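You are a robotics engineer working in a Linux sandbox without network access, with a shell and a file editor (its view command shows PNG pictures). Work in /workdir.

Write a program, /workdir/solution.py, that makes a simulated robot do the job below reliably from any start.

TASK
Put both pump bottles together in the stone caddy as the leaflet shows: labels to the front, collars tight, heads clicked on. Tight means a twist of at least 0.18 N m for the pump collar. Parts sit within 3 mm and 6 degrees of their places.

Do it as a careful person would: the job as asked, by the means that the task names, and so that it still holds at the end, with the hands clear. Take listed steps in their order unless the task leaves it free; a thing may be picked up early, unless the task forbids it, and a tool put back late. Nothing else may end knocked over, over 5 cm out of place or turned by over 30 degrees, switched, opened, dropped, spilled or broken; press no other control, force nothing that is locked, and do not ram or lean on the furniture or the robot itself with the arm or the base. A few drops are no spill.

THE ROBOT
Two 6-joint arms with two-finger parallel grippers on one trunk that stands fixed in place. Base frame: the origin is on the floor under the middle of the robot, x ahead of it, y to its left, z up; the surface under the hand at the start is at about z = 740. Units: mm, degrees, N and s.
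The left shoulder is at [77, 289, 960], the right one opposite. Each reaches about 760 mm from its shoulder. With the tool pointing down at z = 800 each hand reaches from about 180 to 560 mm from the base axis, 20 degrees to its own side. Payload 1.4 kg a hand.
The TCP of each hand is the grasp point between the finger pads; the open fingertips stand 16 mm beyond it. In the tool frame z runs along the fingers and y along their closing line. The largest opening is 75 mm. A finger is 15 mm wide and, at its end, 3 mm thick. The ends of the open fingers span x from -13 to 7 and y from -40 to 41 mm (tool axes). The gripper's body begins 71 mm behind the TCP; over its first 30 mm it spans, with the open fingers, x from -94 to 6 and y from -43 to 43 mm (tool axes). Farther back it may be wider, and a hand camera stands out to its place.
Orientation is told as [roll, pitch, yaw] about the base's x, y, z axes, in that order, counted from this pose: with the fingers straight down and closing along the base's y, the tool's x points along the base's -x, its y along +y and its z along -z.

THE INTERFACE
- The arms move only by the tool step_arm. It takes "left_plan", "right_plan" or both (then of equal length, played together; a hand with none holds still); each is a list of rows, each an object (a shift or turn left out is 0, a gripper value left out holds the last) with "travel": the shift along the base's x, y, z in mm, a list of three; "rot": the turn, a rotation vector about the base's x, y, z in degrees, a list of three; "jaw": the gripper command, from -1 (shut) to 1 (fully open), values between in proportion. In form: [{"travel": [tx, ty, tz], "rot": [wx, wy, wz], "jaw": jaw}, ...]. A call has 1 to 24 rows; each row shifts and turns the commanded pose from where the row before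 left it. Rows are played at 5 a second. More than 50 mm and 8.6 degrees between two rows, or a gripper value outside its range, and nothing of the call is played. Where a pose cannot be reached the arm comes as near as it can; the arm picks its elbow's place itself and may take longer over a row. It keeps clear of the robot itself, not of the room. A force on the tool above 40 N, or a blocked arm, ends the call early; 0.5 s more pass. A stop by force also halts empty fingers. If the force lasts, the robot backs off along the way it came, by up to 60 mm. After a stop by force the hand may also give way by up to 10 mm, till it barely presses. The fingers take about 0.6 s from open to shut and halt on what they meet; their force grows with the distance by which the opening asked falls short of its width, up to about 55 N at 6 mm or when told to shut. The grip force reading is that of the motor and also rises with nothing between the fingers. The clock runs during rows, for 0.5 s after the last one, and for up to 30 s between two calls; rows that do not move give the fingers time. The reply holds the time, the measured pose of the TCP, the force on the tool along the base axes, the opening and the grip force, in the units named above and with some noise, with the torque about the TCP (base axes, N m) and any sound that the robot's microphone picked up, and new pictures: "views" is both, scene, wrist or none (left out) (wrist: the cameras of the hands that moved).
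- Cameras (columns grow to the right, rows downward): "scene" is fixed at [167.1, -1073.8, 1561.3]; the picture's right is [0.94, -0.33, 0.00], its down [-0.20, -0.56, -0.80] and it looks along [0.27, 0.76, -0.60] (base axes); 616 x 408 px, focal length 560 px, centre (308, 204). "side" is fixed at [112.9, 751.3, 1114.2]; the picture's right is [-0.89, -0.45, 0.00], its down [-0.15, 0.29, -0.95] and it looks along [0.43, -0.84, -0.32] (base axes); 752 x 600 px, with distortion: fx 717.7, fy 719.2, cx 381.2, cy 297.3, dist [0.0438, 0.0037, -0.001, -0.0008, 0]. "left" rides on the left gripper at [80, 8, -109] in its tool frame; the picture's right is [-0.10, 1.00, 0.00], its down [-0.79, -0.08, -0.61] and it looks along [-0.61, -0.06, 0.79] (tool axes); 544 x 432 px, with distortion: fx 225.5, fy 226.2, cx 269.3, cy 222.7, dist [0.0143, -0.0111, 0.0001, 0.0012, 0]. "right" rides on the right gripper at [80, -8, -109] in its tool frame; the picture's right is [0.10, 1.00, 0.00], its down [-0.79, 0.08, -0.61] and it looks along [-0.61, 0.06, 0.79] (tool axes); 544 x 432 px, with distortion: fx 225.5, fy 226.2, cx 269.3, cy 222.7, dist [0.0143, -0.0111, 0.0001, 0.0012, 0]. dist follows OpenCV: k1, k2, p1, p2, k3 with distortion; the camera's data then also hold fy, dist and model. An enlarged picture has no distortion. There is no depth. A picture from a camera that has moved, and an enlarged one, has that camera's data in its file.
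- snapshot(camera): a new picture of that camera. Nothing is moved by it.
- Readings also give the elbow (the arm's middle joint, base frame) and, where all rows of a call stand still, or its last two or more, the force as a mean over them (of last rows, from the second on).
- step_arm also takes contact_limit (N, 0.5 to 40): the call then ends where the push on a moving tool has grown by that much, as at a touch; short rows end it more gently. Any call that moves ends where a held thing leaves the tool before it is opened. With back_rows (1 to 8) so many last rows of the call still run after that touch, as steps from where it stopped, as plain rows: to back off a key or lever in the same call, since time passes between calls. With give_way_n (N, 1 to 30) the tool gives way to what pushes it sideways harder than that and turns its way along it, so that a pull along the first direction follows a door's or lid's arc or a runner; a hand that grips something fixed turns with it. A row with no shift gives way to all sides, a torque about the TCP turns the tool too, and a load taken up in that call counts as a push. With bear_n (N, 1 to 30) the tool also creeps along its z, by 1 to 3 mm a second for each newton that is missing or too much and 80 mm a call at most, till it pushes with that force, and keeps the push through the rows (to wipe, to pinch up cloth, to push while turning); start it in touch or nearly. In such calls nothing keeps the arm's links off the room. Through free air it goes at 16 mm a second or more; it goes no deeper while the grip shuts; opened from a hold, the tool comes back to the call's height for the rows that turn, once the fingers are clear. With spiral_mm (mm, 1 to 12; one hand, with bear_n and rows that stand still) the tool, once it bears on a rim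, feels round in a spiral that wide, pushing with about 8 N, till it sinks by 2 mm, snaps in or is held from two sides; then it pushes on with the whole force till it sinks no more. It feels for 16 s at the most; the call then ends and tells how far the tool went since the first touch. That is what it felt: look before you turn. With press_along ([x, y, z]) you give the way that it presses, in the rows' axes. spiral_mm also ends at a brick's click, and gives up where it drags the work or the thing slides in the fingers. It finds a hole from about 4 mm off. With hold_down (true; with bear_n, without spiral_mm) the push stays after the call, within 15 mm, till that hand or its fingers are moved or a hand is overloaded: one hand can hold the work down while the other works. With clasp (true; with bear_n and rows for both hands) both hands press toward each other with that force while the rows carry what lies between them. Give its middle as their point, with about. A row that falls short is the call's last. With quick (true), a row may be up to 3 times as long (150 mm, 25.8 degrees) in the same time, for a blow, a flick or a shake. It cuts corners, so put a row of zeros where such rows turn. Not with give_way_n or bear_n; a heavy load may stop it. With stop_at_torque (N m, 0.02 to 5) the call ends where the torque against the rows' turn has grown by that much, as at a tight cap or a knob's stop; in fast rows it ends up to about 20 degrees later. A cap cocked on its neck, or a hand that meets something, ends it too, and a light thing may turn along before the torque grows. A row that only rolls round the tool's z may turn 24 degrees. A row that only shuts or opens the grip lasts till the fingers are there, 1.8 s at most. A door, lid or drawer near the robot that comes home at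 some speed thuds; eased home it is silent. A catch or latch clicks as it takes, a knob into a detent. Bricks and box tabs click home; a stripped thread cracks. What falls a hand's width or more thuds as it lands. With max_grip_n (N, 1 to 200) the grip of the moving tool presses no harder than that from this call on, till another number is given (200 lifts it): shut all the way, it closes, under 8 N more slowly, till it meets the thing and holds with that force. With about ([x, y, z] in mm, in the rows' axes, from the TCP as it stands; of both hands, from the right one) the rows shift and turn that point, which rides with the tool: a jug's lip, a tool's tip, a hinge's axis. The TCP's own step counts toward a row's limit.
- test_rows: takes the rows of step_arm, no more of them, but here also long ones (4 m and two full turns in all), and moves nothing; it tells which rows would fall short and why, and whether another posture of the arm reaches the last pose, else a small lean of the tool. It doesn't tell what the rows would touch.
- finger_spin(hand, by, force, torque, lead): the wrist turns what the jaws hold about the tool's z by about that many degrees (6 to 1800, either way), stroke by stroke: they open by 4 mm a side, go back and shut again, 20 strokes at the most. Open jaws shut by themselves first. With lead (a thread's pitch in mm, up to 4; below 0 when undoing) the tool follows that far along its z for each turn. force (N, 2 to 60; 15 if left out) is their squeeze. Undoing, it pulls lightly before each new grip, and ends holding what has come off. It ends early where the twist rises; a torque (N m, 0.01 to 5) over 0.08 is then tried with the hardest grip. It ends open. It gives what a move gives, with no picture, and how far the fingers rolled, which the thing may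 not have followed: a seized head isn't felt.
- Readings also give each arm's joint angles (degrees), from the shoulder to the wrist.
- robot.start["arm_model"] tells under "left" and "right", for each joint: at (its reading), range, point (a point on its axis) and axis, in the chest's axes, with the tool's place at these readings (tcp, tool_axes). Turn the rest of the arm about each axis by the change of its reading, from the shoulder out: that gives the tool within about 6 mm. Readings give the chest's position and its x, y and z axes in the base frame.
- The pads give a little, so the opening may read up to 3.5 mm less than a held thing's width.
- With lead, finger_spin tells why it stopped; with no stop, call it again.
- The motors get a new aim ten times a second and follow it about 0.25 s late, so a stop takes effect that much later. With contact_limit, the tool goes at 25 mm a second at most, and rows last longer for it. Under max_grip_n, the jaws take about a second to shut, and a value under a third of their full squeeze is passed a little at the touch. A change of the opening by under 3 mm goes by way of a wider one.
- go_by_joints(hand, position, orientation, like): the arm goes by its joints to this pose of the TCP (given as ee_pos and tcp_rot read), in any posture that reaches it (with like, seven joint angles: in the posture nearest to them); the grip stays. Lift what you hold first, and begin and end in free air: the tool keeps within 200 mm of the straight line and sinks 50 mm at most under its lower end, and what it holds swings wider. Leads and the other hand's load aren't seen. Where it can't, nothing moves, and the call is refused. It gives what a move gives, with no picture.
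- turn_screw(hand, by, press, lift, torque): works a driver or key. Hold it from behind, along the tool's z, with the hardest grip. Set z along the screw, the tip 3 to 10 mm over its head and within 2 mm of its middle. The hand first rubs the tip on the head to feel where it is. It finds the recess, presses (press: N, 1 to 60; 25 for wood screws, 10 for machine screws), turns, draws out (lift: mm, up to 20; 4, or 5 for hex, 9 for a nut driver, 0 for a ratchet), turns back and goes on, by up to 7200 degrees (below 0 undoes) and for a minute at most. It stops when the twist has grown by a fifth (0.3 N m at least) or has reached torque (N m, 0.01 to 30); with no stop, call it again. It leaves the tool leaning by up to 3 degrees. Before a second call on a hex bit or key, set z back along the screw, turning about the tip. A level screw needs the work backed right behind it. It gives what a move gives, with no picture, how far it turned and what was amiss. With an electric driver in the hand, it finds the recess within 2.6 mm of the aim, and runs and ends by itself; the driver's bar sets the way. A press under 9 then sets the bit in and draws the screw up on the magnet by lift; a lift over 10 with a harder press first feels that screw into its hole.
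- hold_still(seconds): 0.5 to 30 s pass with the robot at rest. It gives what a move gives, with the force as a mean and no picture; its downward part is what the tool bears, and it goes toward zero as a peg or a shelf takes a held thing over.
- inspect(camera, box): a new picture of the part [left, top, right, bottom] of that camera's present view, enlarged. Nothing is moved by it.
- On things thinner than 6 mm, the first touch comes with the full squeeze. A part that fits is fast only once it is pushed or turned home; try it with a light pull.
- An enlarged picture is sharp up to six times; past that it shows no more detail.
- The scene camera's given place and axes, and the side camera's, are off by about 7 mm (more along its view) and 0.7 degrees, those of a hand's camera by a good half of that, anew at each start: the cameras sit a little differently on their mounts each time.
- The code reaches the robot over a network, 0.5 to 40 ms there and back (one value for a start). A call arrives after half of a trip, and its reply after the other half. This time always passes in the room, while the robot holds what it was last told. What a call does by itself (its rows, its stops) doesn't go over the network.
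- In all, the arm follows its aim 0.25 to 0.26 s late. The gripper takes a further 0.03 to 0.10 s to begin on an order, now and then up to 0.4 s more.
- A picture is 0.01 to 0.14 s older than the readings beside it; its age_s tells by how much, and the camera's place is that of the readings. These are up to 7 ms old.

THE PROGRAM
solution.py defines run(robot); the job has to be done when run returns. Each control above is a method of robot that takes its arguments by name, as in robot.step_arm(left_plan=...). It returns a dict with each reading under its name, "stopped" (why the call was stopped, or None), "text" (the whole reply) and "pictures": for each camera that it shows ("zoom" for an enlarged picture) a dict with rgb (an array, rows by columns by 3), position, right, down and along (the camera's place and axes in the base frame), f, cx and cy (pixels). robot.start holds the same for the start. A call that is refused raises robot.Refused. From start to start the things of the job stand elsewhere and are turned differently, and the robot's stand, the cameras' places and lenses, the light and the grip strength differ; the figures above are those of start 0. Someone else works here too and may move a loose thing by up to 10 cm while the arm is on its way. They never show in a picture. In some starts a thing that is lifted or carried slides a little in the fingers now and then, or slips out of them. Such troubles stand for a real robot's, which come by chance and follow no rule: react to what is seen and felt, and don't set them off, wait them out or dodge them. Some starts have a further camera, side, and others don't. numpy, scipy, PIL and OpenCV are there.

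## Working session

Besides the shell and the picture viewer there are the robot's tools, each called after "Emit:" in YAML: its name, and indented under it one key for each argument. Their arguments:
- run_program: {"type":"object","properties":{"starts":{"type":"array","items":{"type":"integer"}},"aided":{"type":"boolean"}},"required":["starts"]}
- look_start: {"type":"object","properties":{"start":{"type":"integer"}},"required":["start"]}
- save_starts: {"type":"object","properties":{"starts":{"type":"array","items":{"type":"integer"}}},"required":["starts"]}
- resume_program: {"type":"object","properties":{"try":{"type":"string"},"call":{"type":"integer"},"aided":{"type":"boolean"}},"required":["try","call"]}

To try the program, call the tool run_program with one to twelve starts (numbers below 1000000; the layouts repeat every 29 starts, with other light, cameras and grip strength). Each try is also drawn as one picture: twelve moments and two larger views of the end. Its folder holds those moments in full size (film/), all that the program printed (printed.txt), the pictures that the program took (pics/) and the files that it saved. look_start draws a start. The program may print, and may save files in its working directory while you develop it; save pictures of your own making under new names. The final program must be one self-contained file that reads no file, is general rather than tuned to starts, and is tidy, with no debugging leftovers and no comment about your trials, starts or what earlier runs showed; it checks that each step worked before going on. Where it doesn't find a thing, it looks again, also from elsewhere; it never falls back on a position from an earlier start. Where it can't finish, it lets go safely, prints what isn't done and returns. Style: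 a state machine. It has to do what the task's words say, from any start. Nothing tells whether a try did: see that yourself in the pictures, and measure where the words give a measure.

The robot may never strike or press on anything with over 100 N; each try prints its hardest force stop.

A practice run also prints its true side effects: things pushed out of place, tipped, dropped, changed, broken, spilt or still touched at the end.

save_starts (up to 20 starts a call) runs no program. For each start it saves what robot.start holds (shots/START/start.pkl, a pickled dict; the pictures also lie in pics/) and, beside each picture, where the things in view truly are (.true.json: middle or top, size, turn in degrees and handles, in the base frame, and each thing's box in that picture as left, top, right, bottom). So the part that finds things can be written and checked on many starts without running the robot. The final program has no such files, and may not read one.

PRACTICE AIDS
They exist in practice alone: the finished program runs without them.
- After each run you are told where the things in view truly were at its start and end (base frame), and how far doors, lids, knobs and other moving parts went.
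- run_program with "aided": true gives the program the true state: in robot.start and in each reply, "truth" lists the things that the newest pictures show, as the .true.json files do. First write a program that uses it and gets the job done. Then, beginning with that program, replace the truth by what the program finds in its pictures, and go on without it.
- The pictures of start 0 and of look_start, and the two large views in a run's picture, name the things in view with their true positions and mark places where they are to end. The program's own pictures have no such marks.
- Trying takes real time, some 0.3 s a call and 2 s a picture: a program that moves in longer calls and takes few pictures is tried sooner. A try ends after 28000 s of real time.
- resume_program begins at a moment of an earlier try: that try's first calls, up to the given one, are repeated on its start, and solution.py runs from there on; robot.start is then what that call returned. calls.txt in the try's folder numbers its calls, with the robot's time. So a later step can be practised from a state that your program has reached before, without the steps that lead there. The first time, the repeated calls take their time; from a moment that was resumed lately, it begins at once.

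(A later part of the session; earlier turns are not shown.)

```bash
cd /workdir; cat src/30_arm.py; cat src/55_plan.py
```

```text
# ---------------------------------------------------------------------------- kinematics

HANDS = ("left", "right")
SIDE = {"left": 1, "right": -1}
SHOULDER = {"left": np.array([60.0, 300.0, 960.0]), "right": np.array([60.0, -300.0, 960.0])}
UPPER_ARM, FOREARM, WRIST, SHOULDER_OFFSET, FOREARM_BEND = 264.0, 252.24, 74.0, 20.0, 13.76
WRIST_TO_TCP = np.array([44.0, 0.0, 166.3])
LOWEST = np.array([-148.0, -88.0, 20.0, -88.0, -88.0, -118.0])
HIGHEST = np.array([148.0, 118.0, 175.0, 88.0, 88.0, 118.0])
WRIST_STOP = 90.0
STIFFNESS = np.array([300.0, 300, 300, 20, 20, 20])  # N m per radian
TOOL_DOWN = spin(Y, 180)


def links(joints):
    """The poses of upper arm, forearm, wrist and tool, seen from the shoulder, for one posture or many."""
    upper = spin(Z, joints[..., 0]) @ shift(x=SHOULDER_OFFSET) @ spin(Y, joints[..., 1])
    forearm = upper @ shift(z=UPPER_ARM) @ spin(Y, joints[..., 2] - FOREARM_BEND)
    wrist = forearm @ shift(z=FOREARM) @ spin(Y, joints[..., 3] + FOREARM_BEND)
    tool = wrist @ shift(z=WRIST) @ spin(X, joints[..., 4]) @ spin(Z, joints[..., 5]) @ shift(*WRIST_TO_TCP)
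    return upper, forearm, wrist, tool


def forward(joints):
    return links(joints)[-1]


def inverse(tools):
    """Joint angles for tool poses seen from the shoulder. Beyond reach the elbow comes out under its range."""
    turn = tools[..., :3, :3]
    wrist = tools[..., :3, 3] - turn @ WRIST_TO_TCP
    bearing = np.arctan2(wrist[..., 1], wrist[..., 0])
    cos, sin = np.cos(bearing)[..., None], np.sin(bearing)[..., None]
    outward, across = cos * turn[..., 0, :] + sin * turn[..., 1, :], cos * turn[..., 1, :] - sin * turn[..., 0, :]
    pitch = np.arctan2(outward[..., 2], turn[..., 2, 2]) % (2 * math.pi)
    out = np.hypot(wrist[..., 0], wrist[..., 1]) - SHOULDER_OFFSET - WRIST * np.sin(pitch)
    high = wrist[..., 2] - WRIST * np.cos(pitch)
    stretch = (out ** 2 + high ** 2 - UPPER_ARM ** 2 - FOREARM ** 2) / (2 * UPPER_ARM * FOREARM)
    bend = np.arccos(np.clip(stretch, -1, 1))
    upper = np.arctan2(out, high) - np.arctan2(FOREARM * np.sin(bend), UPPER_ARM + FOREARM * np.cos(bend))
    elbow = bend + FOREARM_BEND * DEG - np.maximum(stretch - 1, 0)
    sideways, roll = -np.arcsin(np.clip(across[..., 2], -1, 1)), np.arctan2(across[..., 0], across[..., 1])
    return np.degrees(np.stack([bearing, upper, elbow, pitch - upper - elbow, sideways, roll], -1))


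def elbow_bend(joints):
    return np.maximum(joints[..., 2] - FOREARM_BEND, 1)


def stop_gain(joints):
    """How much earlier the wrist meets its stop for each degree that it is bent more than it reads."""
    return 0.5 + 32 / elbow_bend(joints)


def yielding(joints, force, point):
    """How far the soft joints give way to an upward force at a point seen from the shoulder."""
    steps = forward(joints + 0.01 * np.eye(6)) @ inv(forward(joints))
    levers = (apply(steps, [point])[:, 0, 2] - point[2]) / (10 * DEG)
    return np.degrees(force * levers / STIFFNESS)


# Sections of a finger: z, x of its sloping edge, thickness. Its straight edge is at FINGER_FRONT.
FINGER = np.array([[16, -6, 2.5], [-12, -31, 6.5], [-27, -45, 13], [-40, -60, 19], [-51, -94, 24], [-68, -94, 24]])
FINGER_FRONT = 6.0
PAD = np.array([-1.5, 0.0, 8.0])
FULL_GAP, EMPTY_GAP = 75.0, 1.8
TIP_BALLS = 16
LINK_BALLS = [np.linspace((0, 0, 0, 48), (0, 0, UPPER_ARM, 48), 6),
              np.linspace((-58, 0, 14, 45), (0, 0, FOREARM, 45), 6),
              np.array([(0, 0, WRIST - 15, 42), (-65, 0, WRIST, 42), (-62, 0, WRIST - 25, 36)])]


@functools.lru_cache
def hand_balls(gap):
    """Balls (x, y, z, radius) in the tool frame that fill the fingers, the gripper and its camera.

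    They are the more generous the farther they lie from the pads, where the pose is known best.
    The first TIP_BALLS of them are the fingertips.
    """
    balls = []
    for z in (14.5, 9, 3, -4, -12, -22, -33, -45, -58):
        back, thick = (np.interp(-z, -FINGER[:, 0], FINGER[:, k]) for k in (1, 2))
        count = 2 + int((FINGER_FRONT - back - thick) / max(14, 1.3 * thick))
        for x in np.linspace(back + thick / 2, FINGER_FRONT - thick / 2, count):
            balls += [(x, side * (gap + thick) / 2, z, thick / 2) for side in (-1, 1)]
    balls += [(-88, side * (gap / 2 + y), -58, 8) for side in (-1, 1) for y in (5, 19)]
    balls += [(x, y, -78, 15) for x in (-84, -58, -31, -5) for y in (-32, -11, 11, 32)]
    balls += [(-44, 0, z, 30) for z in (-105, -135, -165)] + [(-83, 0, -98, 18)]
    balls += [(x, 0, -120, 12) for x in (0, 20, 40, 60)]
    balls += [(88 + x, y, z - 120, 7.5) for x, z in ((8, 1), (-1, 8), (-8, -1), (1, -8)) for y in (-13, 0, 13)]
    balls = np.array(balls, float)
    balls[:, 3] += 0.025 * norm(balls[:, [0, 2]] - PAD[[0, 2]], axis=1)
    return balls


def aloft(tools, height):
    """Tool poses drawn back upwards, as steeply as open fingers can slide off what is between them."""
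    closing, raised = tools[..., :3, Y], np.array(tools)
    raised[..., :3, 3] += height * unit(UP - closing * closing[..., 2:])
    return raised


def place_balls(poses, balls):
    places = apply(poses, balls[:, :3])
    return np.concatenate([places, np.broadcast_to(balls[:, 3:], places.shape[:-1] + (1,))], -1)


# ---------------------------------------------------------------------------- planning

# A way to hold a thing: the height and the width at which it is gripped, the squeeze, how far the fingertips reach
# past that point, how much wider the fingers open, and how far the closing line may turn away from its x axis.
# A rough hold closes level, however the thing lies, at y in its frame; it only serves to get it out of a corner.
Hold = namedtuple("Hold", "height width force depth room skew rough y", defaults=[8, 14, 90, False, 0])
BOTTLE_HOLDS = [Hold(103.5, 34, 55), Hold(102, 34, 55, 5, 10), Hold(102, 34, 55, 8, 34, rough=True),
                Hold(48, 50, 55, 4, 14, rough=True), Hold(22, 50, 55, 4, 14, rough=True)]

# The first hold is the usual one, the others are for tight places. The stand is taken by its two holes.
HOLDS = {
    "amber": BOTTLE_HOLDS,
    "green": BOTTLE_HOLDS,
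    "barrel": [Hold(96, 32.4, 50), Hold(96, 32.4, 50, 5, 10), Hold(76, 26.1, 50, 5, 10), Hold(46, 5.7, 50, 6, 12),
               Hold(25, 5.7, 50, 5, 12), Hold(9, 5.7, 50, 4, 12), Hold(12, 5.7, 50, 3, 24, rough=True),
               Hold(82, 26.1, 50, 8, 36, rough=True)],
    "spring": [Hold(22, 16.8, 10), Hold(22, 16.8, 10, 5, 10), Hold(23.5, 16.8, 10, 3.5, 10),
               Hold(13, 16.8, 4, 6, 22, rough=True)],
    "piston": [Hold(35, 11.2, 25), Hold(42, 11.2, 25, 6, 10), Hold(5, 19.3, 25, 6, 10),
               Hold(24, 11.2, 15, 5, 48, rough=True)],
    "collar": [Hold(13, 41.4, 30), Hold(13, 41.4, 30, 5, 10), Hold(13, 41.4, 20, 8, 18, rough=True)],
    "head": [Hold(18, 34, 55, 8, 14, 30), Hold(18, 34, 55, 8, 10, 45), Hold(14, 34, 55, 7, 10, 45),
             Hold(14, 34, 20, 8, 16, rough=True), Hold(15, 34, 20, 8, 36, rough=True, y=-9)],
    "stand": [Hold(75, 50.5, 200, 8, 16.5, 0)],
}

# Heights of a part's foot above that of its bottle: when it is clear of what it goes into, when it meets the
# narrowest place on its way, when it is let go, and when it has come to rest. Then what it goes into, counted
# from the caddy up. A piston with no spring under it sinks to SUNK_HEIGHT.
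Fitting = namedtuple("Fitting", "clear gate release seat host")
FITTINGS = {
    "amber": Fitting(24, 24, 0, 0, 0),
    "green": Fitting(24, 24, 0, 0, 0),
    "barrel": Fitting(108, 48, 25, 14, 1),
    "spring": Fitting(120, 120, 110, 82, 2),
    "piston": Fitting(120, 120, 109, 108, 2),
    "collar": Fitting(156, 131, 101.5, 101.5, 4),
    "head": Fitting(156, 156, 152, 144.6, 4),
}
SUNK_HEIGHT = 82.0
TOPPLING = {"head": [(0.55, -0.835, 0), (-0.55, -0.835, 0)]}  # set down on its spout, a head falls on its side
FACING = BOTTLES + ("head",)
GRIP_TURNS, GRIP_LEANS = np.meshgrid(np.arange(0, 360, 6.0), np.r_[-156:157:6, 56, 58, 63], indexing="ij")
HOVER, SKIM = 40.0, 15.0
TRAVEL_ROOM = 28.0
JOINT_LEVERS = np.array([8.0, 8, 6, 4, 3, 2])
EASY, AWKWARD = 6.0, 9.0
HANDY_PLACES = [(380, -300), (380, 300), (330, 0), (460, -400), (460, 380), (440, -540)]

# Grips are tool poses in the thing's frame. A final move takes the thing to its place in a bottle or the caddy.
Picks = namedtuple("Picks", "arm hold grips costs")
Move = namedtuple("Move", "cost arm thing hold grip goal final")


@functools.lru_cache
def approaches(depth):
    """The closing line crosses the z axis at each turn, and the fingers lean about that line."""
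    pad = shift(depth - FINGER_FRONT - 0.5, 0, depth - FINGER[0, 0])
    return spin(Z, GRIP_TURNS + 90) @ TOOL_DOWN @ spin(Y, -GRIP_LEANS) @ pad


def grips(hold, placed):
    return shift(0, hold.y, hold.height) @ (inv(pose(placed)) if hold.rough else np.eye(4)) @ approaches(hold.depth)


def poor_view(grip):
    """The cost of how badly the hand's camera sees the foot of a thing in this grip."""
    lean = np.degrees(np.arctan2(-grip[..., Z, X], -grip[..., Z, Z]))
    return ((lean - 20) / 50) ** 2 + 4 * np.exp(-((lean + 33) / 18) ** 2)


def shortfall(value, comfortable, least):
    """A cost that rises from nothing at a comfortable value to one at the least that will do."""
    return np.where(value < least, np.inf, (np.maximum(comfortable - value, 0) / (comfortable - least)) ** 2)


def cheapest(moves):
    return min((move for move in moves if move and np.isfinite(move.cost)), key=lambda move: move.cost, default=None)


class Planner:
    """Chooses grips, places and ways.

    Table holds two corners of the part of it that may be used. Unrest adds chance to the costs, so that a grip
    that failed is not tried over and over.
    """

    def __init__(self, scene):
        self.scene, self.random = scene, np.random.default_rng(0)
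        self.table, self.unrest = None, 0.0

    def strain(self, arm, tools, lift, gap, obstacles):
        """How near the arm comes to its limits, to obstacles and to the resting hand at each tool pose and above it.

        An open fingertip may brush the table, which the soft arm gives way to.
        """
        joints = arm.joints_for(np.array([aloft(tools, height) for height in (0, lift / 2, lift)]))
        tips = place_balls(tools, hand_balls(round(gap))[:TIP_BALLS])
        cost = 4 * shortfall(arm.leeway(joints).min(0), 20, 2)
        cost += 3 * shortfall((tips[..., 2] - tips[..., 3]).min(-1) - TABLE, 4, -3.5)
        able = np.isfinite(cost)
        if able.any():
            balls, other = arm.balls(joints[:, able], gap), self.scene.other(arm)
            obstacles = obstacles + [other.berth(other.rest)]
            cost[able] += shortfall(self.scene.distances(balls[..., :TIP_BALLS, :], obstacles, 0).min((0, 2)), 5, 0.5)
            cost[able] += 4 * shortfall(self.scene.distances(balls[..., TIP_BALLS:, :], obstacles).min((0, 2)), 10, 1)
        return cost

    def room(self, arm):
        """How far the empty arm is from the nearest thing."""
        return self.scene.distances(arm.balls(arm.joints, arm.gap), self.scene.obstacles()).min()

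    def screening(self, cameras, target, obstacles):
        """From nothing to one, how much the obstacles hide the target from a camera at each of these poses."""
        line = np.linspace(target, cameras[..., :3, 3], 16, axis=-2)
        room = self.scene.distances(np.concatenate([line, 0 * line[..., :1]], -1), obstacles, 0).min(-1)
        return np.clip(0.4 - room / 16, 0, 1)

    def grip_costs(self, arm, thing, hold, placed, obstacles, lift=HOVER):
        tools = placed @ grips(hold, placed)
        allowed = (abs(wrap(2 * GRIP_TURNS)) <= 2 * hold.skew) & (tools[..., Z, Z] < 0.3)
        cost, itself = np.where(allowed, 0, np.inf), [(placed, thing.blocks)]
        if thing.kind == "stand":
            cost, itself = cost + 8 * shortfall(28 - abs(GRIP_LEANS - 21), 22, 0), []
        cost[allowed] += self.strain(arm, tools[allowed], lift, hold.width + hold.room, obstacles + itself)
        able = np.isfinite(cost)
        cameras = np.array([aloft(tools[able], height) for height in (0, HOVER)]) @ arm.camera.local
        cost[able] += 1.5 * self.screening(cameras, apply(placed, [0, 0, hold.height]), obstacles).sum(0)
        for waves in (GRIP_LEANS / 20, 4 * GRIP_TURNS * DEG):
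            cost += self.unrest * (1 + np.sin(waves + self.random.uniform(0, 2 * math.pi))) / 2
        return cost + 4 * tools[..., Z, Y] ** 2 + (wrap(2 * GRIP_TURNS) / 80) ** 2 * (hold.skew < 90)

    def picks(self, thing, placed, obstacles, holds):
        """The grips that can take the thing from a pose; of a round thing, only the best at each lean."""
        found = []
        for arm, hold in itertools.product(self.scene.arms, holds):
            cost = self.grip_costs(arm, thing, hold, placed, obstacles)
            cost += 1.5 * math.sqrt(HOLDS[thing.kind].index(hold)) + EASY * hold.rough
            keep = np.isfinite(cost) & ((cost == cost.min(0)) | (thing.kind in FACING))
            if keep.any():
                found.append(Picks(arm, hold, grips(hold, placed)[keep], cost[keep]))
        return found

    def all_picks(self, thing, ignore=None):
        return self.picks(thing, thing.pose, self.scene.obstacles([thing, ignore]), HOLDS[thing.kind])

    def is_awkward(self, thing):
        """Whether the thing would be hard to take once the bottles are in the way."""
        usual = self.picks(thing, thing.pose, self.scene.lasting(), HOLDS[thing.kind][:1])
        return all(picks.costs.min() > 4 for picks in usual)

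    def fitting(self, thing, picks, socket):
        """The best way to take the part to its place with one of these grips."""
        fitting = FITTINGS[thing.kind]
        goals = socket @ spin(Z, np.arange(0, 360, 360 if thing.kind in FACING else 10))
        lowered = goals @ shift(z=fitting.release)
        cost = picks.costs + poor_view(picks.grips) + self.strain(
            picks.arm, lowered[:, None] @ picks.grips, fitting.clear - fitting.release + 18,
            picks.hold.width + picks.hold.room, self.scene.obstacles([thing]))
        goal, grip = np.unravel_index(cost.argmin(), cost.shape)
        return Move(cost[goal, grip], picks.arm, thing, picks.hold, picks.grips[grip], goals[goal], True)

    def putting(self, thing, picks, goal):
        """The best way to put the thing down at the goal with one of these grips.

        The stand is heavy for its grip, so its way should be short and close to the table. Its two ends look
        alike, so it is never turned far enough for them to be mixed up.
        """
        arm, hold, all_grips, cost = picks
        cost = cost + self.strain(arm, goal @ all_grips, HOVER, hold.width + hold.room, self.scene.obstacles([thing]))
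        grip = all_grips[cost.argmin()]
        if thing.kind == "stand" and cost.min() < np.inf:
            cost += norm(unscrew(inv(goal) @ thing.pose)) / 200 + EASY * (self.skim(arm, thing, grip, goal) is None)
            cost += 4 * shortfall(90 - self.scene.stand_turn(goal), 55, 20)
        return Move(cost.min(), arm, thing, hold, grip, goal, False)

    def rocking(self, stand, all_picks, goal):
        """The best way to put the stand at the goal; where need be it is set on an edge, to rock onto its foot."""
        moves = []
        for tilt in range(-20, 21, 4):
            attitude = spin(Z, heading(goal[:3, X])) @ spin(X, tilt)
            placed = resting("stand", attitude, goal[:3, 3] + apply(attitude, stand.shape.middle))
            moves += [self.putting(stand, picks._replace(costs=picks.costs + abs(tilt) / 2), placed)
                      for picks in all_picks]
        return cheapest(moves)

    def homeward(self, stand, home, urgent):
        """The best way to put the stand back; if there is none and it is urgent, to a place from which there is."""
        all_picks, obstacles = self.all_picks(stand), self.scene.obstacles([stand])
        stops = (place for place in self.free_places(stand, stand.pose, [])
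                 if self.rocking(stand, self.picks(stand, place, obstacles, HOLDS["stand"]), home))
        direct = self.rocking(stand, all_picks, home)
        if direct or not urgent:
            return direct
        return cheapest(self.putting(stand, picks, place) for place in stops for picks in all_picks)

    def skim(self, arm, thing, grip, goal):
        """Postures that take a thing straight to the goal just above the table; None if that way is not free."""
        start, end = (placed @ shift(*thing.shape.middle) for placed in (thing.pose, goal))
        middles = [start @ screw(part * unscrew(inv(start) @ end)) for part in np.linspace(0, 1, 16)]
        way = np.array([resting(thing.kind, middle, middle[:3, 3], TABLE + SKIM) for middle in middles])
        obstacles = self.scene.obstacles([thing])
        room = self.scene.distances(place_balls(way, thing.balls), obstacles, 0).min(1)
        able = self.strain(arm, way @ grip, 0, FULL_GAP, obstacles).max() < np.inf
        return arm.joints_for(way @ grip) if able and room.min() > min(10, room[0] - 1, room[-1] - 1) else None

    def free_places(self, thing, attitude, keep_off):
        """Poses on the table, in several parts of it and at several turns, with room around them."""
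        (near, right), (_, left) = self.table
        wishes = HANDY_PLACES + [thing.middle[:2]] * (thing.kind == "stand")
        spots = box(np.arange(near, max(601, wishes[-1][0]), 20), np.arange(right, left, 20), [0])
        obstacles = self.scene.obstacles([thing]) + self.scene.lasting() + keep_off
        for turn in range(0, 360, 30):
            placed = resting(thing.kind, spin(Z, turn) @ attitude, np.zeros(2))
            points = spots[:, None] + apply(placed, thing.balls[:, :3])
            room = np.min([block_distance(apply(inv(frame), points), block) - thing.balls[:, 3]
                           for frame, blocks in obstacles for block in blocks], axis=(0, 2))
            cramped = 200 * shortfall(room, 60, 12) + 100 * shortfall(points[..., 0].min(1) - near, 40, 0)
            if np.isfinite(cramped).any():
                for spot in {np.argmin(cramped + norm(spots[:, :2] - wish, axis=1)) for wish in wishes}:
                    yield shift(*spots[spot]) @ placed

    def detour(self, thing, all_picks, socket, keep_off=()):
        """The best way to put the thing down where it can be gripped anew, and taken on to the socket if given.

        Where it cannot be taken on at once, it is best put where the next grip can come nearest to its top.
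        A bottle whose label is not yet found is stood up.
        """
        present, attitude = thing.settled()
        downs = RESTS[thing.kind] + TOPPLING.get(thing.kind, [])
        attitudes = [attitude] + [pose(swing(unit(down), -UP)) for down in downs if down[Z] < present[Z]]
        moves = [cheapest(self.putting(thing, picks, goal) for picks in all_picks)
                 for attitude in (attitudes if thing.is_read or socket is None else attitudes[-1:])
                 for goal in self.free_places(thing, attitude, list(keep_off))]
        best, obstacles = None, self.scene.obstacles([thing]) + self.scene.lasting()
        for move in sorted(filter(None, moves), key=lambda each: each.cost):
            if socket is None:
                return move
            if best and move.cost + 2.5 > best.cost:
                break
            following = self.picks(thing, move.goal, obstacles, HOLDS[thing.kind][:3 if move.goal[Z, Z] < -0.9 else 1])
            onward = cheapest(self.fitting(thing, picks, socket) for picks in following)
            regrips = [(picks.costs + angle(picks.grips[:, :3, Z], -UP) / 5).min() for picks in following]
            rest = onward.cost + 1.5 if onward else min(regrips, default=50) + 2 * AWKWARD
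            best = cheapest([best, move._replace(cost=move.cost + rest)])
        return best

    def onward(self, thing, all_picks, socket, due):
        """The best move with one of these grips: straight to the socket if the part is due and that is easy."""
        direct = cheapest(self.fitting(thing, picks, socket) for picks in all_picks
                          if due and thing.is_read and not picks.hold.rough)
        return direct if direct and direct.cost < EASY else cheapest([direct, self.detour(thing, all_picks, socket)])

    def clearing(self, thing, blocker):
        """The best way to move another thing out of the way, with the cost of the grip that this allows."""
        freed = self.all_picks(thing, blocker)
        if not freed:
            return None
        arm, hold, all_grips, costs = min(freed, key=lambda picks: picks.costs.min())
        balls = arm.balls(arm.joints_for(thing.pose @ all_grips[costs.argmin()]), hold.width + hold.room)
        keep_off = [(shift(*ball[:3]), [post(ball[3], -ball[3], ball[3])]) for ball in balls if ball[3] > 11]
        move = self.detour(blocker, self.all_picks(blocker), None, keep_off)
        return move and move._replace(cost=costs.min() + 0.2 * move.cost + (blocker.kind == "stand"))

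    def plan(self, thing, socket, due):
        """The next move that gets a loose part on its way."""
        picks = self.all_picks(thing)
        least = min((each.costs.min() for each in picks), default=np.inf)
        if least > EASY:
            clearing = cheapest(self.clearing(thing, other) for other in self.scene.loose()
                                if other is not thing and norm(other.middle - thing.middle) < 280)
            if clearing and clearing.cost + 2 < least:
                return clearing._replace(cost=clearing.cost + AWKWARD)
        return self.onward(thing, picks, socket, due)

    def replan(self, move, socket):
        """The best move for the held thing as it sits in the fingers; at the worst it is put down as it hangs."""
        _, arm, thing, hold, _, goal, final = move
        picks = Picks(arm, hold, inv(thing.local)[None], np.zeros(1))
        if thing.kind == "stand":
            return (goal is not None and self.rocking(thing, [picks], goal)) or self.detour(thing, [picks], None)
        return self.onward(thing, [picks], socket, final) or cheapest(
            self.putting(thing, picks, place) for place in self.free_places(thing, TOOL_DOWN @ thing.local, []))

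    def stroke(self, thing, placed):
        """The arm and the grips, in their order, for the longest easy clockwise turn of a thing about its axis.

        With them come the numbers of those grips that are best entered and left from above.
        """
        best, obstacles = (0, None, None), self.scene.obstacles([thing])
        hold, count = HOLDS[thing.kind][0], len(GRIP_TURNS)
        for arm in self.scene.arms:
            cost = self.grip_costs(arm, thing, hold, placed, obstacles, 10)
            entering = self.grip_costs(arm, thing, hold, placed, obstacles, 70)
            for first, lean in np.argwhere(cost < EASY):
                turns = (first - np.arange(count)) % count
                worst = np.maximum.accumulate(cost[turns, lean])
                worth = np.arange(count) * np.maximum.accumulate(entering[turns, lean] < np.inf) / (
                    1 + (worst / 4) ** 2 + ((GRIP_LEANS[0, lean] - 15) / 60) ** 2)
                if worth.max() > best[0]:
                    turns = turns[:worth.argmax() + 1]
                    entries = np.flatnonzero(entering[turns, lean] < entering[turns, lean].min() + 1.5)
                    best = (worth.max(), arm, grips(hold, placed)[turns, lean], entries)
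        if not best[0]:
            raise Setback(f"no hand can turn the {thing.kind}")
        return best[1:]

    def lookout(self, candidates, target, normal):
        """Of arms with postures and their costs, the best free one that sees a point on a face with this normal."""
        options, obstacles = [], self.scene.obstacles()
        screens = self.scene.obstacles([thing for thing in self.scene.known() if norm(thing.middle - target) < 1])
        for arm, joints, cost in candidates:
            cameras = arm.tool_at(joints) @ arm.camera.local
            seen, rays = apply(inv(cameras), [target])[:, 0], cameras[:, :3, 3] - target
            cost += (angle(rays, normal) / 50) ** 2 + ((norm(rays, axis=1) - 260) / 150) ** 2
            cost += (angle(seen, (0, -0.4, 1)) / 20) ** 4 + shortfall(arm.leeway(joints), 20, 5)
            best, other = np.argsort(cost)[:80], self.scene.other(arm)
            balls = arm.balls(joints[best], FULL_GAP)
            free = self.scene.distances(balls, obstacles + [other.berth(other.rest)], TABLE + 40).min(1) > 30
            cost = cost[best] + 20 * self.screening(cameras[best], target + 0.04 * rays[best], screens)
            options += [(each, arm, posture) for each, posture in zip(cost[free], joints[best][free])]
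        best = min(options, key=lambda option: option[0], default=[np.inf])
        if best[0] == np.inf:
            raise Setback("there is no place to look from")
        return best[1:]

    def viewpoint(self, target, normal=UP):
        """An arm and a posture, anywhere, from which to look at the target."""
        candidates = []
        for arm in self.scene.arms:
            joints = self.random.uniform((-50, -30, 30, 110, -60, -90), (50, 70, 140, 220, 60, 90), (4000, 6))
            joints[:, 0] += heading(target - SHOULDER[arm.name])
            joints[:, 3] -= joints[:, 1] + joints[:, 2]
            candidates.append((arm, joints, 0))
        return self.lookout(candidates, target, normal)

    def peek(self, arm, target):
        """A posture near the arm's present one from which to look at the target."""
        steps = self.random.normal(size=(4000, 6))
        joints = arm.joints + steps * (8, 15, 20, 20, 20, 25)
        return self.lookout([(arm, joints, 0.3 * (steps ** 2).sum(1))], target, UP)[1]

    def route(self, arm, goal, gap):
        """Postures that lead to the goal clear of everything, by a road map whose edges are tested when needed."""
        cargo, other = arm.held, self.scene.other(arm)
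        obstacles = self.scene.obstacles([cargo]) + [other.berth(other.joints)]
        neighbour = other.balls(other.joints, other.gap)
        neighbour = neighbour[neighbour[:, 3] > 11]
        ends = np.array([arm.joints, goal])

        def tilts(joints):
            return angle((arm.tool_at(joints) @ cargo.local)[..., :3, Z], UP)

        def room(joints):
            balls = arm.balls(joints, gap, cargo)
            big = balls[:, balls[0, :, 3] > 11][:, ::2, None]
            apart = (norm(big[..., :3] - neighbour[:, :3], axis=-1) - big[..., 3] - neighbour[:, 3]).min((1, 2))
            free = np.minimum(self.scene.distances(balls, obstacles).min(1), apart - 20)
            if cargo and cargo.kind not in PUMP_PARTS:
                free[tilts(joints) > tilts(ends).max() + 25] = -np.inf
            return free

        def is_free(joints):
            away = norm((joints[:, None] - ends) * JOINT_LEVERS, axis=2)
            return room(joints) >= np.minimum(TRAVEL_ROOM, (end_room - 1 + 0.15 * away).min(1))

        end_room = room(ends)
        along = np.linspace(*ends, 5)
        tools = arm.tool_at(along)
        if cargo:
            upright = (tools @ cargo.local)[:, :3, Z]
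            for tool, axis, wanted in zip(tools, upright, np.linspace(upright[0], upright[-1], 5)):
                tool[:3, :3] = swing(axis, wanted) @ tool[:3, :3]
        raised = arm.joints_for(np.array([shift(z=lift) @ tools for lift in (30, 70, 120, 180)])).reshape(-1, 6)
        scattered = self.random.normal(np.repeat(along, 16, 0) - (0, 15, 0, 0, 0, 0), (10, 15, 20, 20, 20, 20))
        nodes = np.vstack([raised, scattered, arm.rest])
        nodes = nodes[arm.leeway(nodes) > 1]
        nodes = np.vstack([ends, nodes[is_free(nodes)]])
        lengths = norm((nodes[:, None] - nodes) * JOINT_LEVERS, axis=2) + 60
        tested = set()
        for _ in range(400):
            following = dijkstra(lengths, indices=1, return_predecessors=True)[1]
            if following[0] < 0:
                break
            path = [0]
            while path[-1] != 1:
                path.append(following[path[-1]])
            for a, b in zip(path, path[1:]):
                if (a, b) not in tested and not is_free(np.linspace(nodes[a], nodes[b], int(lengths[a, b] / 18))).all():
                    lengths[a, b] = lengths[b, a] = np.inf
                    break
                tested.add((a, b))
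            else:
                return nodes[path[1:]]
        raise Setback(f"the {arm.name} arm has no free way")
```

```bash
cd /workdir; grep -v -E "fit [0-9]+|blob|  at \[| at \[" runs/052_start4049/log.txt | cut -c1-220 | tail -50; ls runs/052_start4049/st; grep -n "def choose" -A70 src/70_job.py
```

```text
[158 t158 c41] KNOWN {'spring': 1} lea[995  33]t3 sta[ 672 -268]t3 gre[663 253]t3 amb[762  56]t3 bar[ 543 -219]t3 col[493 177]t3 col[435 -27]t3 hea[444 313]t3 bar[ 554 -409]t3 hea[554 261]t3 pis[ 711 -100]t3 pis[ 415 -14
[158 t158 c41] == search
[159 t162 c41]     left 17 rows [-11.7  93.4 -28.1]  -> [528.   39.3 938.8] F [-4.4  2.4 -2.4] T [0.03, -0.08, 0.01] gap 75.0 0.2  left joints allow a turn about the tool's z of: [180.0, -50.0]
[160 t162 c41] KNOWN {'spring': 1} lea[995  33]t3 sta[ 672 -268]t3 gre[663 253]t3 amb[762  56]t3 bar[ 543 -219]t3 col[493 177]t3 col[435 -27]t3 hea[444 313]t3 bar[ 554 -409]t3 hea[554 261]t3 pis[ 711 -100]t3 pis[ 415 -14
[160 t162 c41] == search
[161 t164 c41]     left 6 rows [-11.    3.7   7.1]  -> [516.3  43.6 946.2] F [-6.6  1.3 -1. ] T [0.02, -0.04, 0.0] gap 75.0 0.0  left joints allow a turn about the tool's z of: [200.0, -30.0]
[164 t164 c42] KNOWN {'spring': 1} lea[995  33]t3 sta[ 672 -268]t3 gre[663 253]t3 amb[762  56]t3 bar[ 543 -219]t3 col[493 177]t3 col[435 -27]t3 hea[444 313]t3 bar[ 554 -409]t3 hea[554 261]t3 pis[ 711 -100]t3 pis[ 415 -14
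[164 t164 c42] == search
[164 t164 c42] KNOWN {'spring': 1} lea[995  33]t3 sta[ 672 -268]t3 gre[663 253]t3 amb[762  56]t3 bar[ 543 -219]t3 col[493 177]t3 col[435 -27]t3 hea[444 313]t3 bar[ 554 -409]t3 hea[554 261]t3 pis[ 711 -100]t3 pis[ 415 -14
[164 t164 c42] == peer
[164 t164 c42] == search
[165 t167 c42]     left 11 rows [-281.9  287.4   55.6]  -> [ 235.4  330.4 1000.4] F [ 2.5 -1.2  1.8] T [0.01, -0.04, 0.04] gap 75.0 0.1  left joints allow a turn about the tool's z of: [130.0, -130.0]
[166 t170 c42]     right 12 rows [ 328.9  254.7 -139.8]  -> [562.8 -77.4 863. ] F [-5.8 -1.8 -0.1] T [-0.06, 0.04, 0.03] gap 75.2 0.0  right joints allow a turn about the tool's z of: [50.0, -190.0]
[167 t170 c42] KNOWN {'spring': 1} lea[995  33]t3 sta[ 672 -268]t3 gre[663 253]t3 amb[762  56]t3 bar[ 543 -219]t3 col[493 177]t3 col[435 -27]t3 hea[444 313]t3 bar[ 554 -409]t3 hea[554 261]t3 pis[ 711 -100]t3 pis[ 415 -14
[167 t170 c42] == search
[168 t173 c42]     right 12 rows [-328.8 -253.7  139.2]  -> [ 236.  -328.9 1004.1] F [-0.7 -0.1 -0.4] T [0.04, -0.03, 0.01] gap 75.2 0.0  right joints allow a turn about the tool's z of: [130.0, -130.0]
[169 t176 c42]     left 12 rows [ 337.1 -310.7  -84.1]  -> [572.8  19.9 919.7] F [-8.4  2.1 -0.7] T [0.04, -0.02, 0.0] gap 75.0 0.0  left joints allow a turn about the tool's z of: [210.0, -30.0]
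[170 t176 c42] KNOWN {'spring': 1} lea[995  33]t3 sta[ 672 -268]t3 gre[663 253]t3 amb[762  56]t3 bar[ 543 -219]t3 col[493 177]t3 col[435 -27]t3 hea[444 313]t3 bar[ 554 -409]t3 hea[554 261]t3 pis[ 711 -100]t3 pis[ 415 -14
[170 t176 c42] == search
[171 t179 c42]     left 12 rows [-337.7  310.9   83.9]  -> [ 234.3  329.1 1001.2] F [1.3 1.1 2. ] T [-0.03, 0.05, -0.02] gap 75.0 0.0  left joints allow a turn about the tool's z of: [130.0, -130.0]
[172 t182 c42]     right 16 rows [277.  309.9 -63.3]  -> [512.2 -19.1 939.1] F [-2.8 -3.9 -0.2] T [0.02, 0.05, -0.04] gap 75.2 0.1  right joints allow a turn about the tool's z of: [190.0, -40.0]
[175 t182 c43] KNOWN {'spring': 1} lea[995  33]t3 sta[ 672 -268]t3 gre[663 253]t3 amb[762  56]t3 bar[ 543 -219]t3 col[493 177]t3 col[435 -27]t3 hea[444 313]t3 bar[ 554 -409]t3 hea[555 261]t3 pis[ 711 -100]t3 pis[ 415 -14
[175 t182 c43] == search
[176 t188 c43]     right 24 rows [ 59.3 -36.7 -45.3]  -> [571.7 -56.6 894.3] F [4.8 0.9 1.3] T [-0.11, 0.01, 0.0] gap 75.2 0.0  right joints allow a turn about the tool's z of: [30.0, -40.0]
[177 t189 c43]     right 1 rows [ 4.  -2.8  1.2]  -> [574.8 -59.  893. ] F [3.7 0.5 0.5] T [-0.05, 0.0, 0.03] gap 75.2 0.1  right joints allow a turn about the tool's z of: [20.0, -30.0]
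[179 t189 c43] KNOWN {'spring': 1} lea[995  33]t3 sta[ 672 -268]t3 gre[663 253]t3 amb[762  56]t3 bar[ 543 -219]t3 col[493 177]t3 col[435 -27]t3 hea[444 313]t3 bar[ 554 -409]t3 hea[555 261]t3 pis[ 711 -100]t3 pis[ 415 -14
[179 t189 c43] == search
[179 t189 c43] KNOWN {'spring': 1} lea[995  33]t3 sta[ 672 -268]t3 gre[663 253]t3 amb[762  56]t3 bar[ 543 -219]t3 col[493 177]t3 col[435 -27]t3 hea[444 313]t3 bar[ 554 -409]t3 hea[555 261]t3 pis[ 711 -100]t3 pis[ 415 -14
[179 t189 c43] == peer
[179 t189 c43] == search
[180 t192 c43]     right 12 rows [-340.6 -271.7  107.8]  -> [ 234.6 -331.1 1001.2] F [0.5 0.3 1.9] T [-0.02, 0.05, -0.07] gap 75.2 0.1  right joints allow a turn about the tool's z of: [130.0, -130.0]
[181 t196 c43]     left 15 rows [ 324.9 -304.4  -88.4]  -> [559.4  25.1 914.9] F [-7.1  4.2 -1.3] T [-0.04, -0.02, -0.05] gap 75.0 0.1  left joints allow a turn about the tool's z of: [40.0, -190.0]
[183 t196 c43] KNOWN {'spring': 1} lea[995  33]t3 sta[ 672 -268]t3 gre[663 253]t3 amb[762  56]t3 bar[ 543 -219]t3 col[493 177]t3 col[435 -27]t3 hea[444 313]t3 bar[ 554 -409]t3 hea[555 261]t3 pis[ 711 -100]t3 pis[ 415 -14
[183 t196 c43] == search
[184 t200 c43]     left 15 rows [-324.7  305.4   88.2]  -> [ 235.2  332.4 1001.2] F [ 2.3 -1.2  1.6] T [0.03, 0.02, 0.02] gap 75.0 0.1  left joints allow a turn about the tool's z of: [130.0, -130.0]
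[185 t202 c43]     right 10 rows [294.7 228.3 -70. ]  -> [ 528.6 -103.6  932.8] F [-6.1 -1.1 -0.6] T [-0.01, 0.01, 0.01] gap 75.2 0.0  right joints allow a turn about the tool's z of: [30.0, -210.0]
[189 t202 c44] KNOWN {'spring': 1} lea[995  33]t3 sta[ 672 -268]t3 gre[663 253]t3 amb[762  56]t3 bar[ 543 -219]t3 col[493 177]t3 col[435 -27]t3 hea[444 313]t3 bar[ 554 -409]t3 hea[555 261]t3 pis[ 711 -100]t3 pis[ 415 -14
[189 t202 c44] == search
[190 t206 c44]     right 9 rows [ 35.9  30.5 -28.6]  -> [564.7 -71.7 904.6] F [8.4 1.5 0.3] T [0.07, 0.1, 0.03] gap 75.2 0.2  right joints allow a turn about the tool's z of: [80.0, -150.0]
[193 t206 c45] KNOWN {'spring': 1} lea[995  33]t3 sta[ 672 -268]t3 gre[663 253]t3 amb[762  56]t3 bar[ 543 -219]t3 col[493 177]t3 col[435 -27]t3 hea[444 313]t3 bar[ 554 -409]t3 hea[555 261]t3 pis[ 711 -100]t3 pis[ 415 -14
[193 t206 c45] == search
[194 t209 c45]     right 12 rows [-330.1 -258.6   98.2]  -> [ 236.5 -329.4 1000.5] F [0.5 0.3 1. ] T [0.02, -0.03, 0.01] gap 75.2 0.1  right joints allow a turn about the tool's z of: [130.0, -130.0]
[195 t213 c45]     left 16 rows [ 255.6 -366.7  -99. ]  -> [488.2 -33.9 902.1] F [-4.3  6.9  0.3] T [-0.02, 0.04, -0.01] gap 75.0 0.0  left joints allow a turn about the tool's z of: [50.0, -180.0]
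[198 t213 c45] KNOWN {'spring': 1} lea[995  33]t3 sta[ 672 -268]t3 gre[663 253]t3 amb[762  56]t3 bar[ 543 -219]t3 col[493 177]t3 col[435 -27]t3 hea[444 313]t3 bar[ 554 -409]t3 hea[555 261]t3 pis[ 711 -100]t3 pis[ 415 -14
[198 t213 c45] == search
[198 t213 c45] KNOWN {'spring': 1} lea[995  33]t3 sta[ 672 -268]t3 gre[663 253]t3 amb[762  56]t3 bar[ 543 -219]t3 col[493 177]t3 col[435 -27]t3 hea[444 313]t3 bar[ 554 -409]t3 hea[555 261]t3 pis[ 711 -100]t3 pis[ 415 -14
[198 t213 c45] == peer
[198 t213 c45] == finish
[199 t217 c45]     left 16 rows [-254.9  365.5   99.7]  -> [ 236.   329.7 1002.3] F [-1.7  0.1 -2.8] T [0.05, -0.04, -0.03] gap 75.0 0.0  left joints allow a turn about the tool's z of: [130.0, -130.0]
[200 t218 c45]     right 1 rows [-0.7 -0.6  0.7]  -> [ 235.3 -330.5 1001.1] F [-0.3  0.1 -2. ] T [0.02, -0.03, -0.03] gap 75.2 0.1  right joints allow a turn about the tool's z of: [130.0, -130.0]
203:    def choose(self):
204-        """Makes fast what is in place, fetches what the bottles would be in the way of, then takes the next part."""
205-        for side, stack in self.stacks.items():
206-            if stack and stack[-1].kind in ("collar", "head") and stack[-1] not in self.fast:
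207-                self.side, top = side, stack[-1]
208-                return self.tighten if top.kind == "collar" else self.start(cheapest(
209-                    self.planner.fitting(top, picks, self.socket.pose) for picks in self.planner.all_picks(top)))
210-        level = min(map(len, self.stacks.values()))
211-        sides = sorted((side for side in BOTTLES if len(self.stacks[side]) == level),
212-                       key=lambda side: -self.scene.pockets[side].pose[0, 3])
213-        self.side, done = sides[0], level > len(PUMP_PARTS)
214-        move = cheapest(self.planner.plan(thing, self.socket.pose, thing.kind == self.awaited(self.side))
215-                        for thing in self.scene.loose(*PUMP_PARTS)
216-                        if level <= PUMP_PARTS.index(thing.kind) + 1 and self.planner.is_awkward(thing))
217-        home = self.scene.stand_goal()
218-        if not move and home is not None and (done or self.patience == PATIENCE - 1):
219-            move = self.planner.homeward(self.scene.best("stand"), home, done)
220-        if move or done:
221-            return self.start(move) if move else self.review
222-        options = [(np.inf, self.side, None)]
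223-        for side in sides:
224-            self.side = side
225-            moves = [self.planner.plan(thing, self.socket.pose, True) for thing in self.scene.loose(self.awaited(side))]
226-            options += [(move.cost + FULL_TRUST - move.thing.trust, side, move) for move in moves if move]
227-            if any(cost < EASY for cost, _, _ in options):
228-                break
229-        _, self.side, move = min(options, key=lambda option: option[0])
230-        return self.start(move)
231-
232-    def start(self, move):
233-        self.move = move
234-        return self.approach if move else self.search
235-
236-    # ---- taking and putting
237-
238-    def approach(self):
239-        """Takes the open fingers round the thing, looking at it on the way down."""
240-        _, arm, thing, hold, grip, _, _ = self.move
241-        planned = thing.middle
242-        self.travel(arm, arm.joints_for(aloft(thing.pose @ grip, HOVER)), hold.width + hold.room)
243-        thing.stir(1.5, 1.5)
244-        if not self.sees(thing):
245-            raise self.lose(thing, "is not where it was")
246-        if norm(thing.middle - planned) > 12:
247-            return self.take_stock
248-        self.rig.glide(arm, aloft(thing.pose @ grip, HOVER - 12))
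249-        if hold != HOLDS[thing.kind][0] or thing.kind == "stand":
250-            self.eyes.look(arm.camera, thing)
251-            self.rig.settle(arm, aloft(thing.pose @ grip, HOVER / 2))
252-        self.rig.glide(arm, aloft(thing.pose @ grip, 3))
253-        thing.stir(0.5, 0.5)
254-        if self.eyes.look(arm.camera, thing)[0] is False:
255-            raise self.lose(thing, "is not between the fingers")
256-        self.rig.settle(arm, thing.pose @ grip, tries=2)
257-        return self.grasp
258-
259-    def grasp(self):
260-        _, arm, thing, hold, _, _, _ = self.move
261-        self.rig.grip(arm, hold.force)
262-        if not (arm.gap > 3 if hold.rough else -4.5 < arm.gap - hold.width < 2.5):
263-            self.rig.open(arm, hold.width + hold.room)
264-            thing.stir(4, 6)
265-            raise Setback(f"the fingers did not close on the {thing.kind}")
266-        if thing.kind == "stand":
267-            self.rig.load(arm, STAND_WEIGHT, thing.middle)
268-        arm.held, thing.trust = thing, FULL_TRUST
269-        self.scene.anchor()
270-        thing.attach(arm.tool)
271-        axis = thing.local[:3, Z]
272-        thing.local = pose(swing(axis, axis * (1, hold.rough, 1)), PAD) @ shift(*-PAD) @ thing.local
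273-        thing.loosen((0.7, 1.5, 0.7, 2, 3, 2), arm.tool.pose @ shift(*PAD))ls: cannot access 'runs/052_start4049/st': No such file or directory
```

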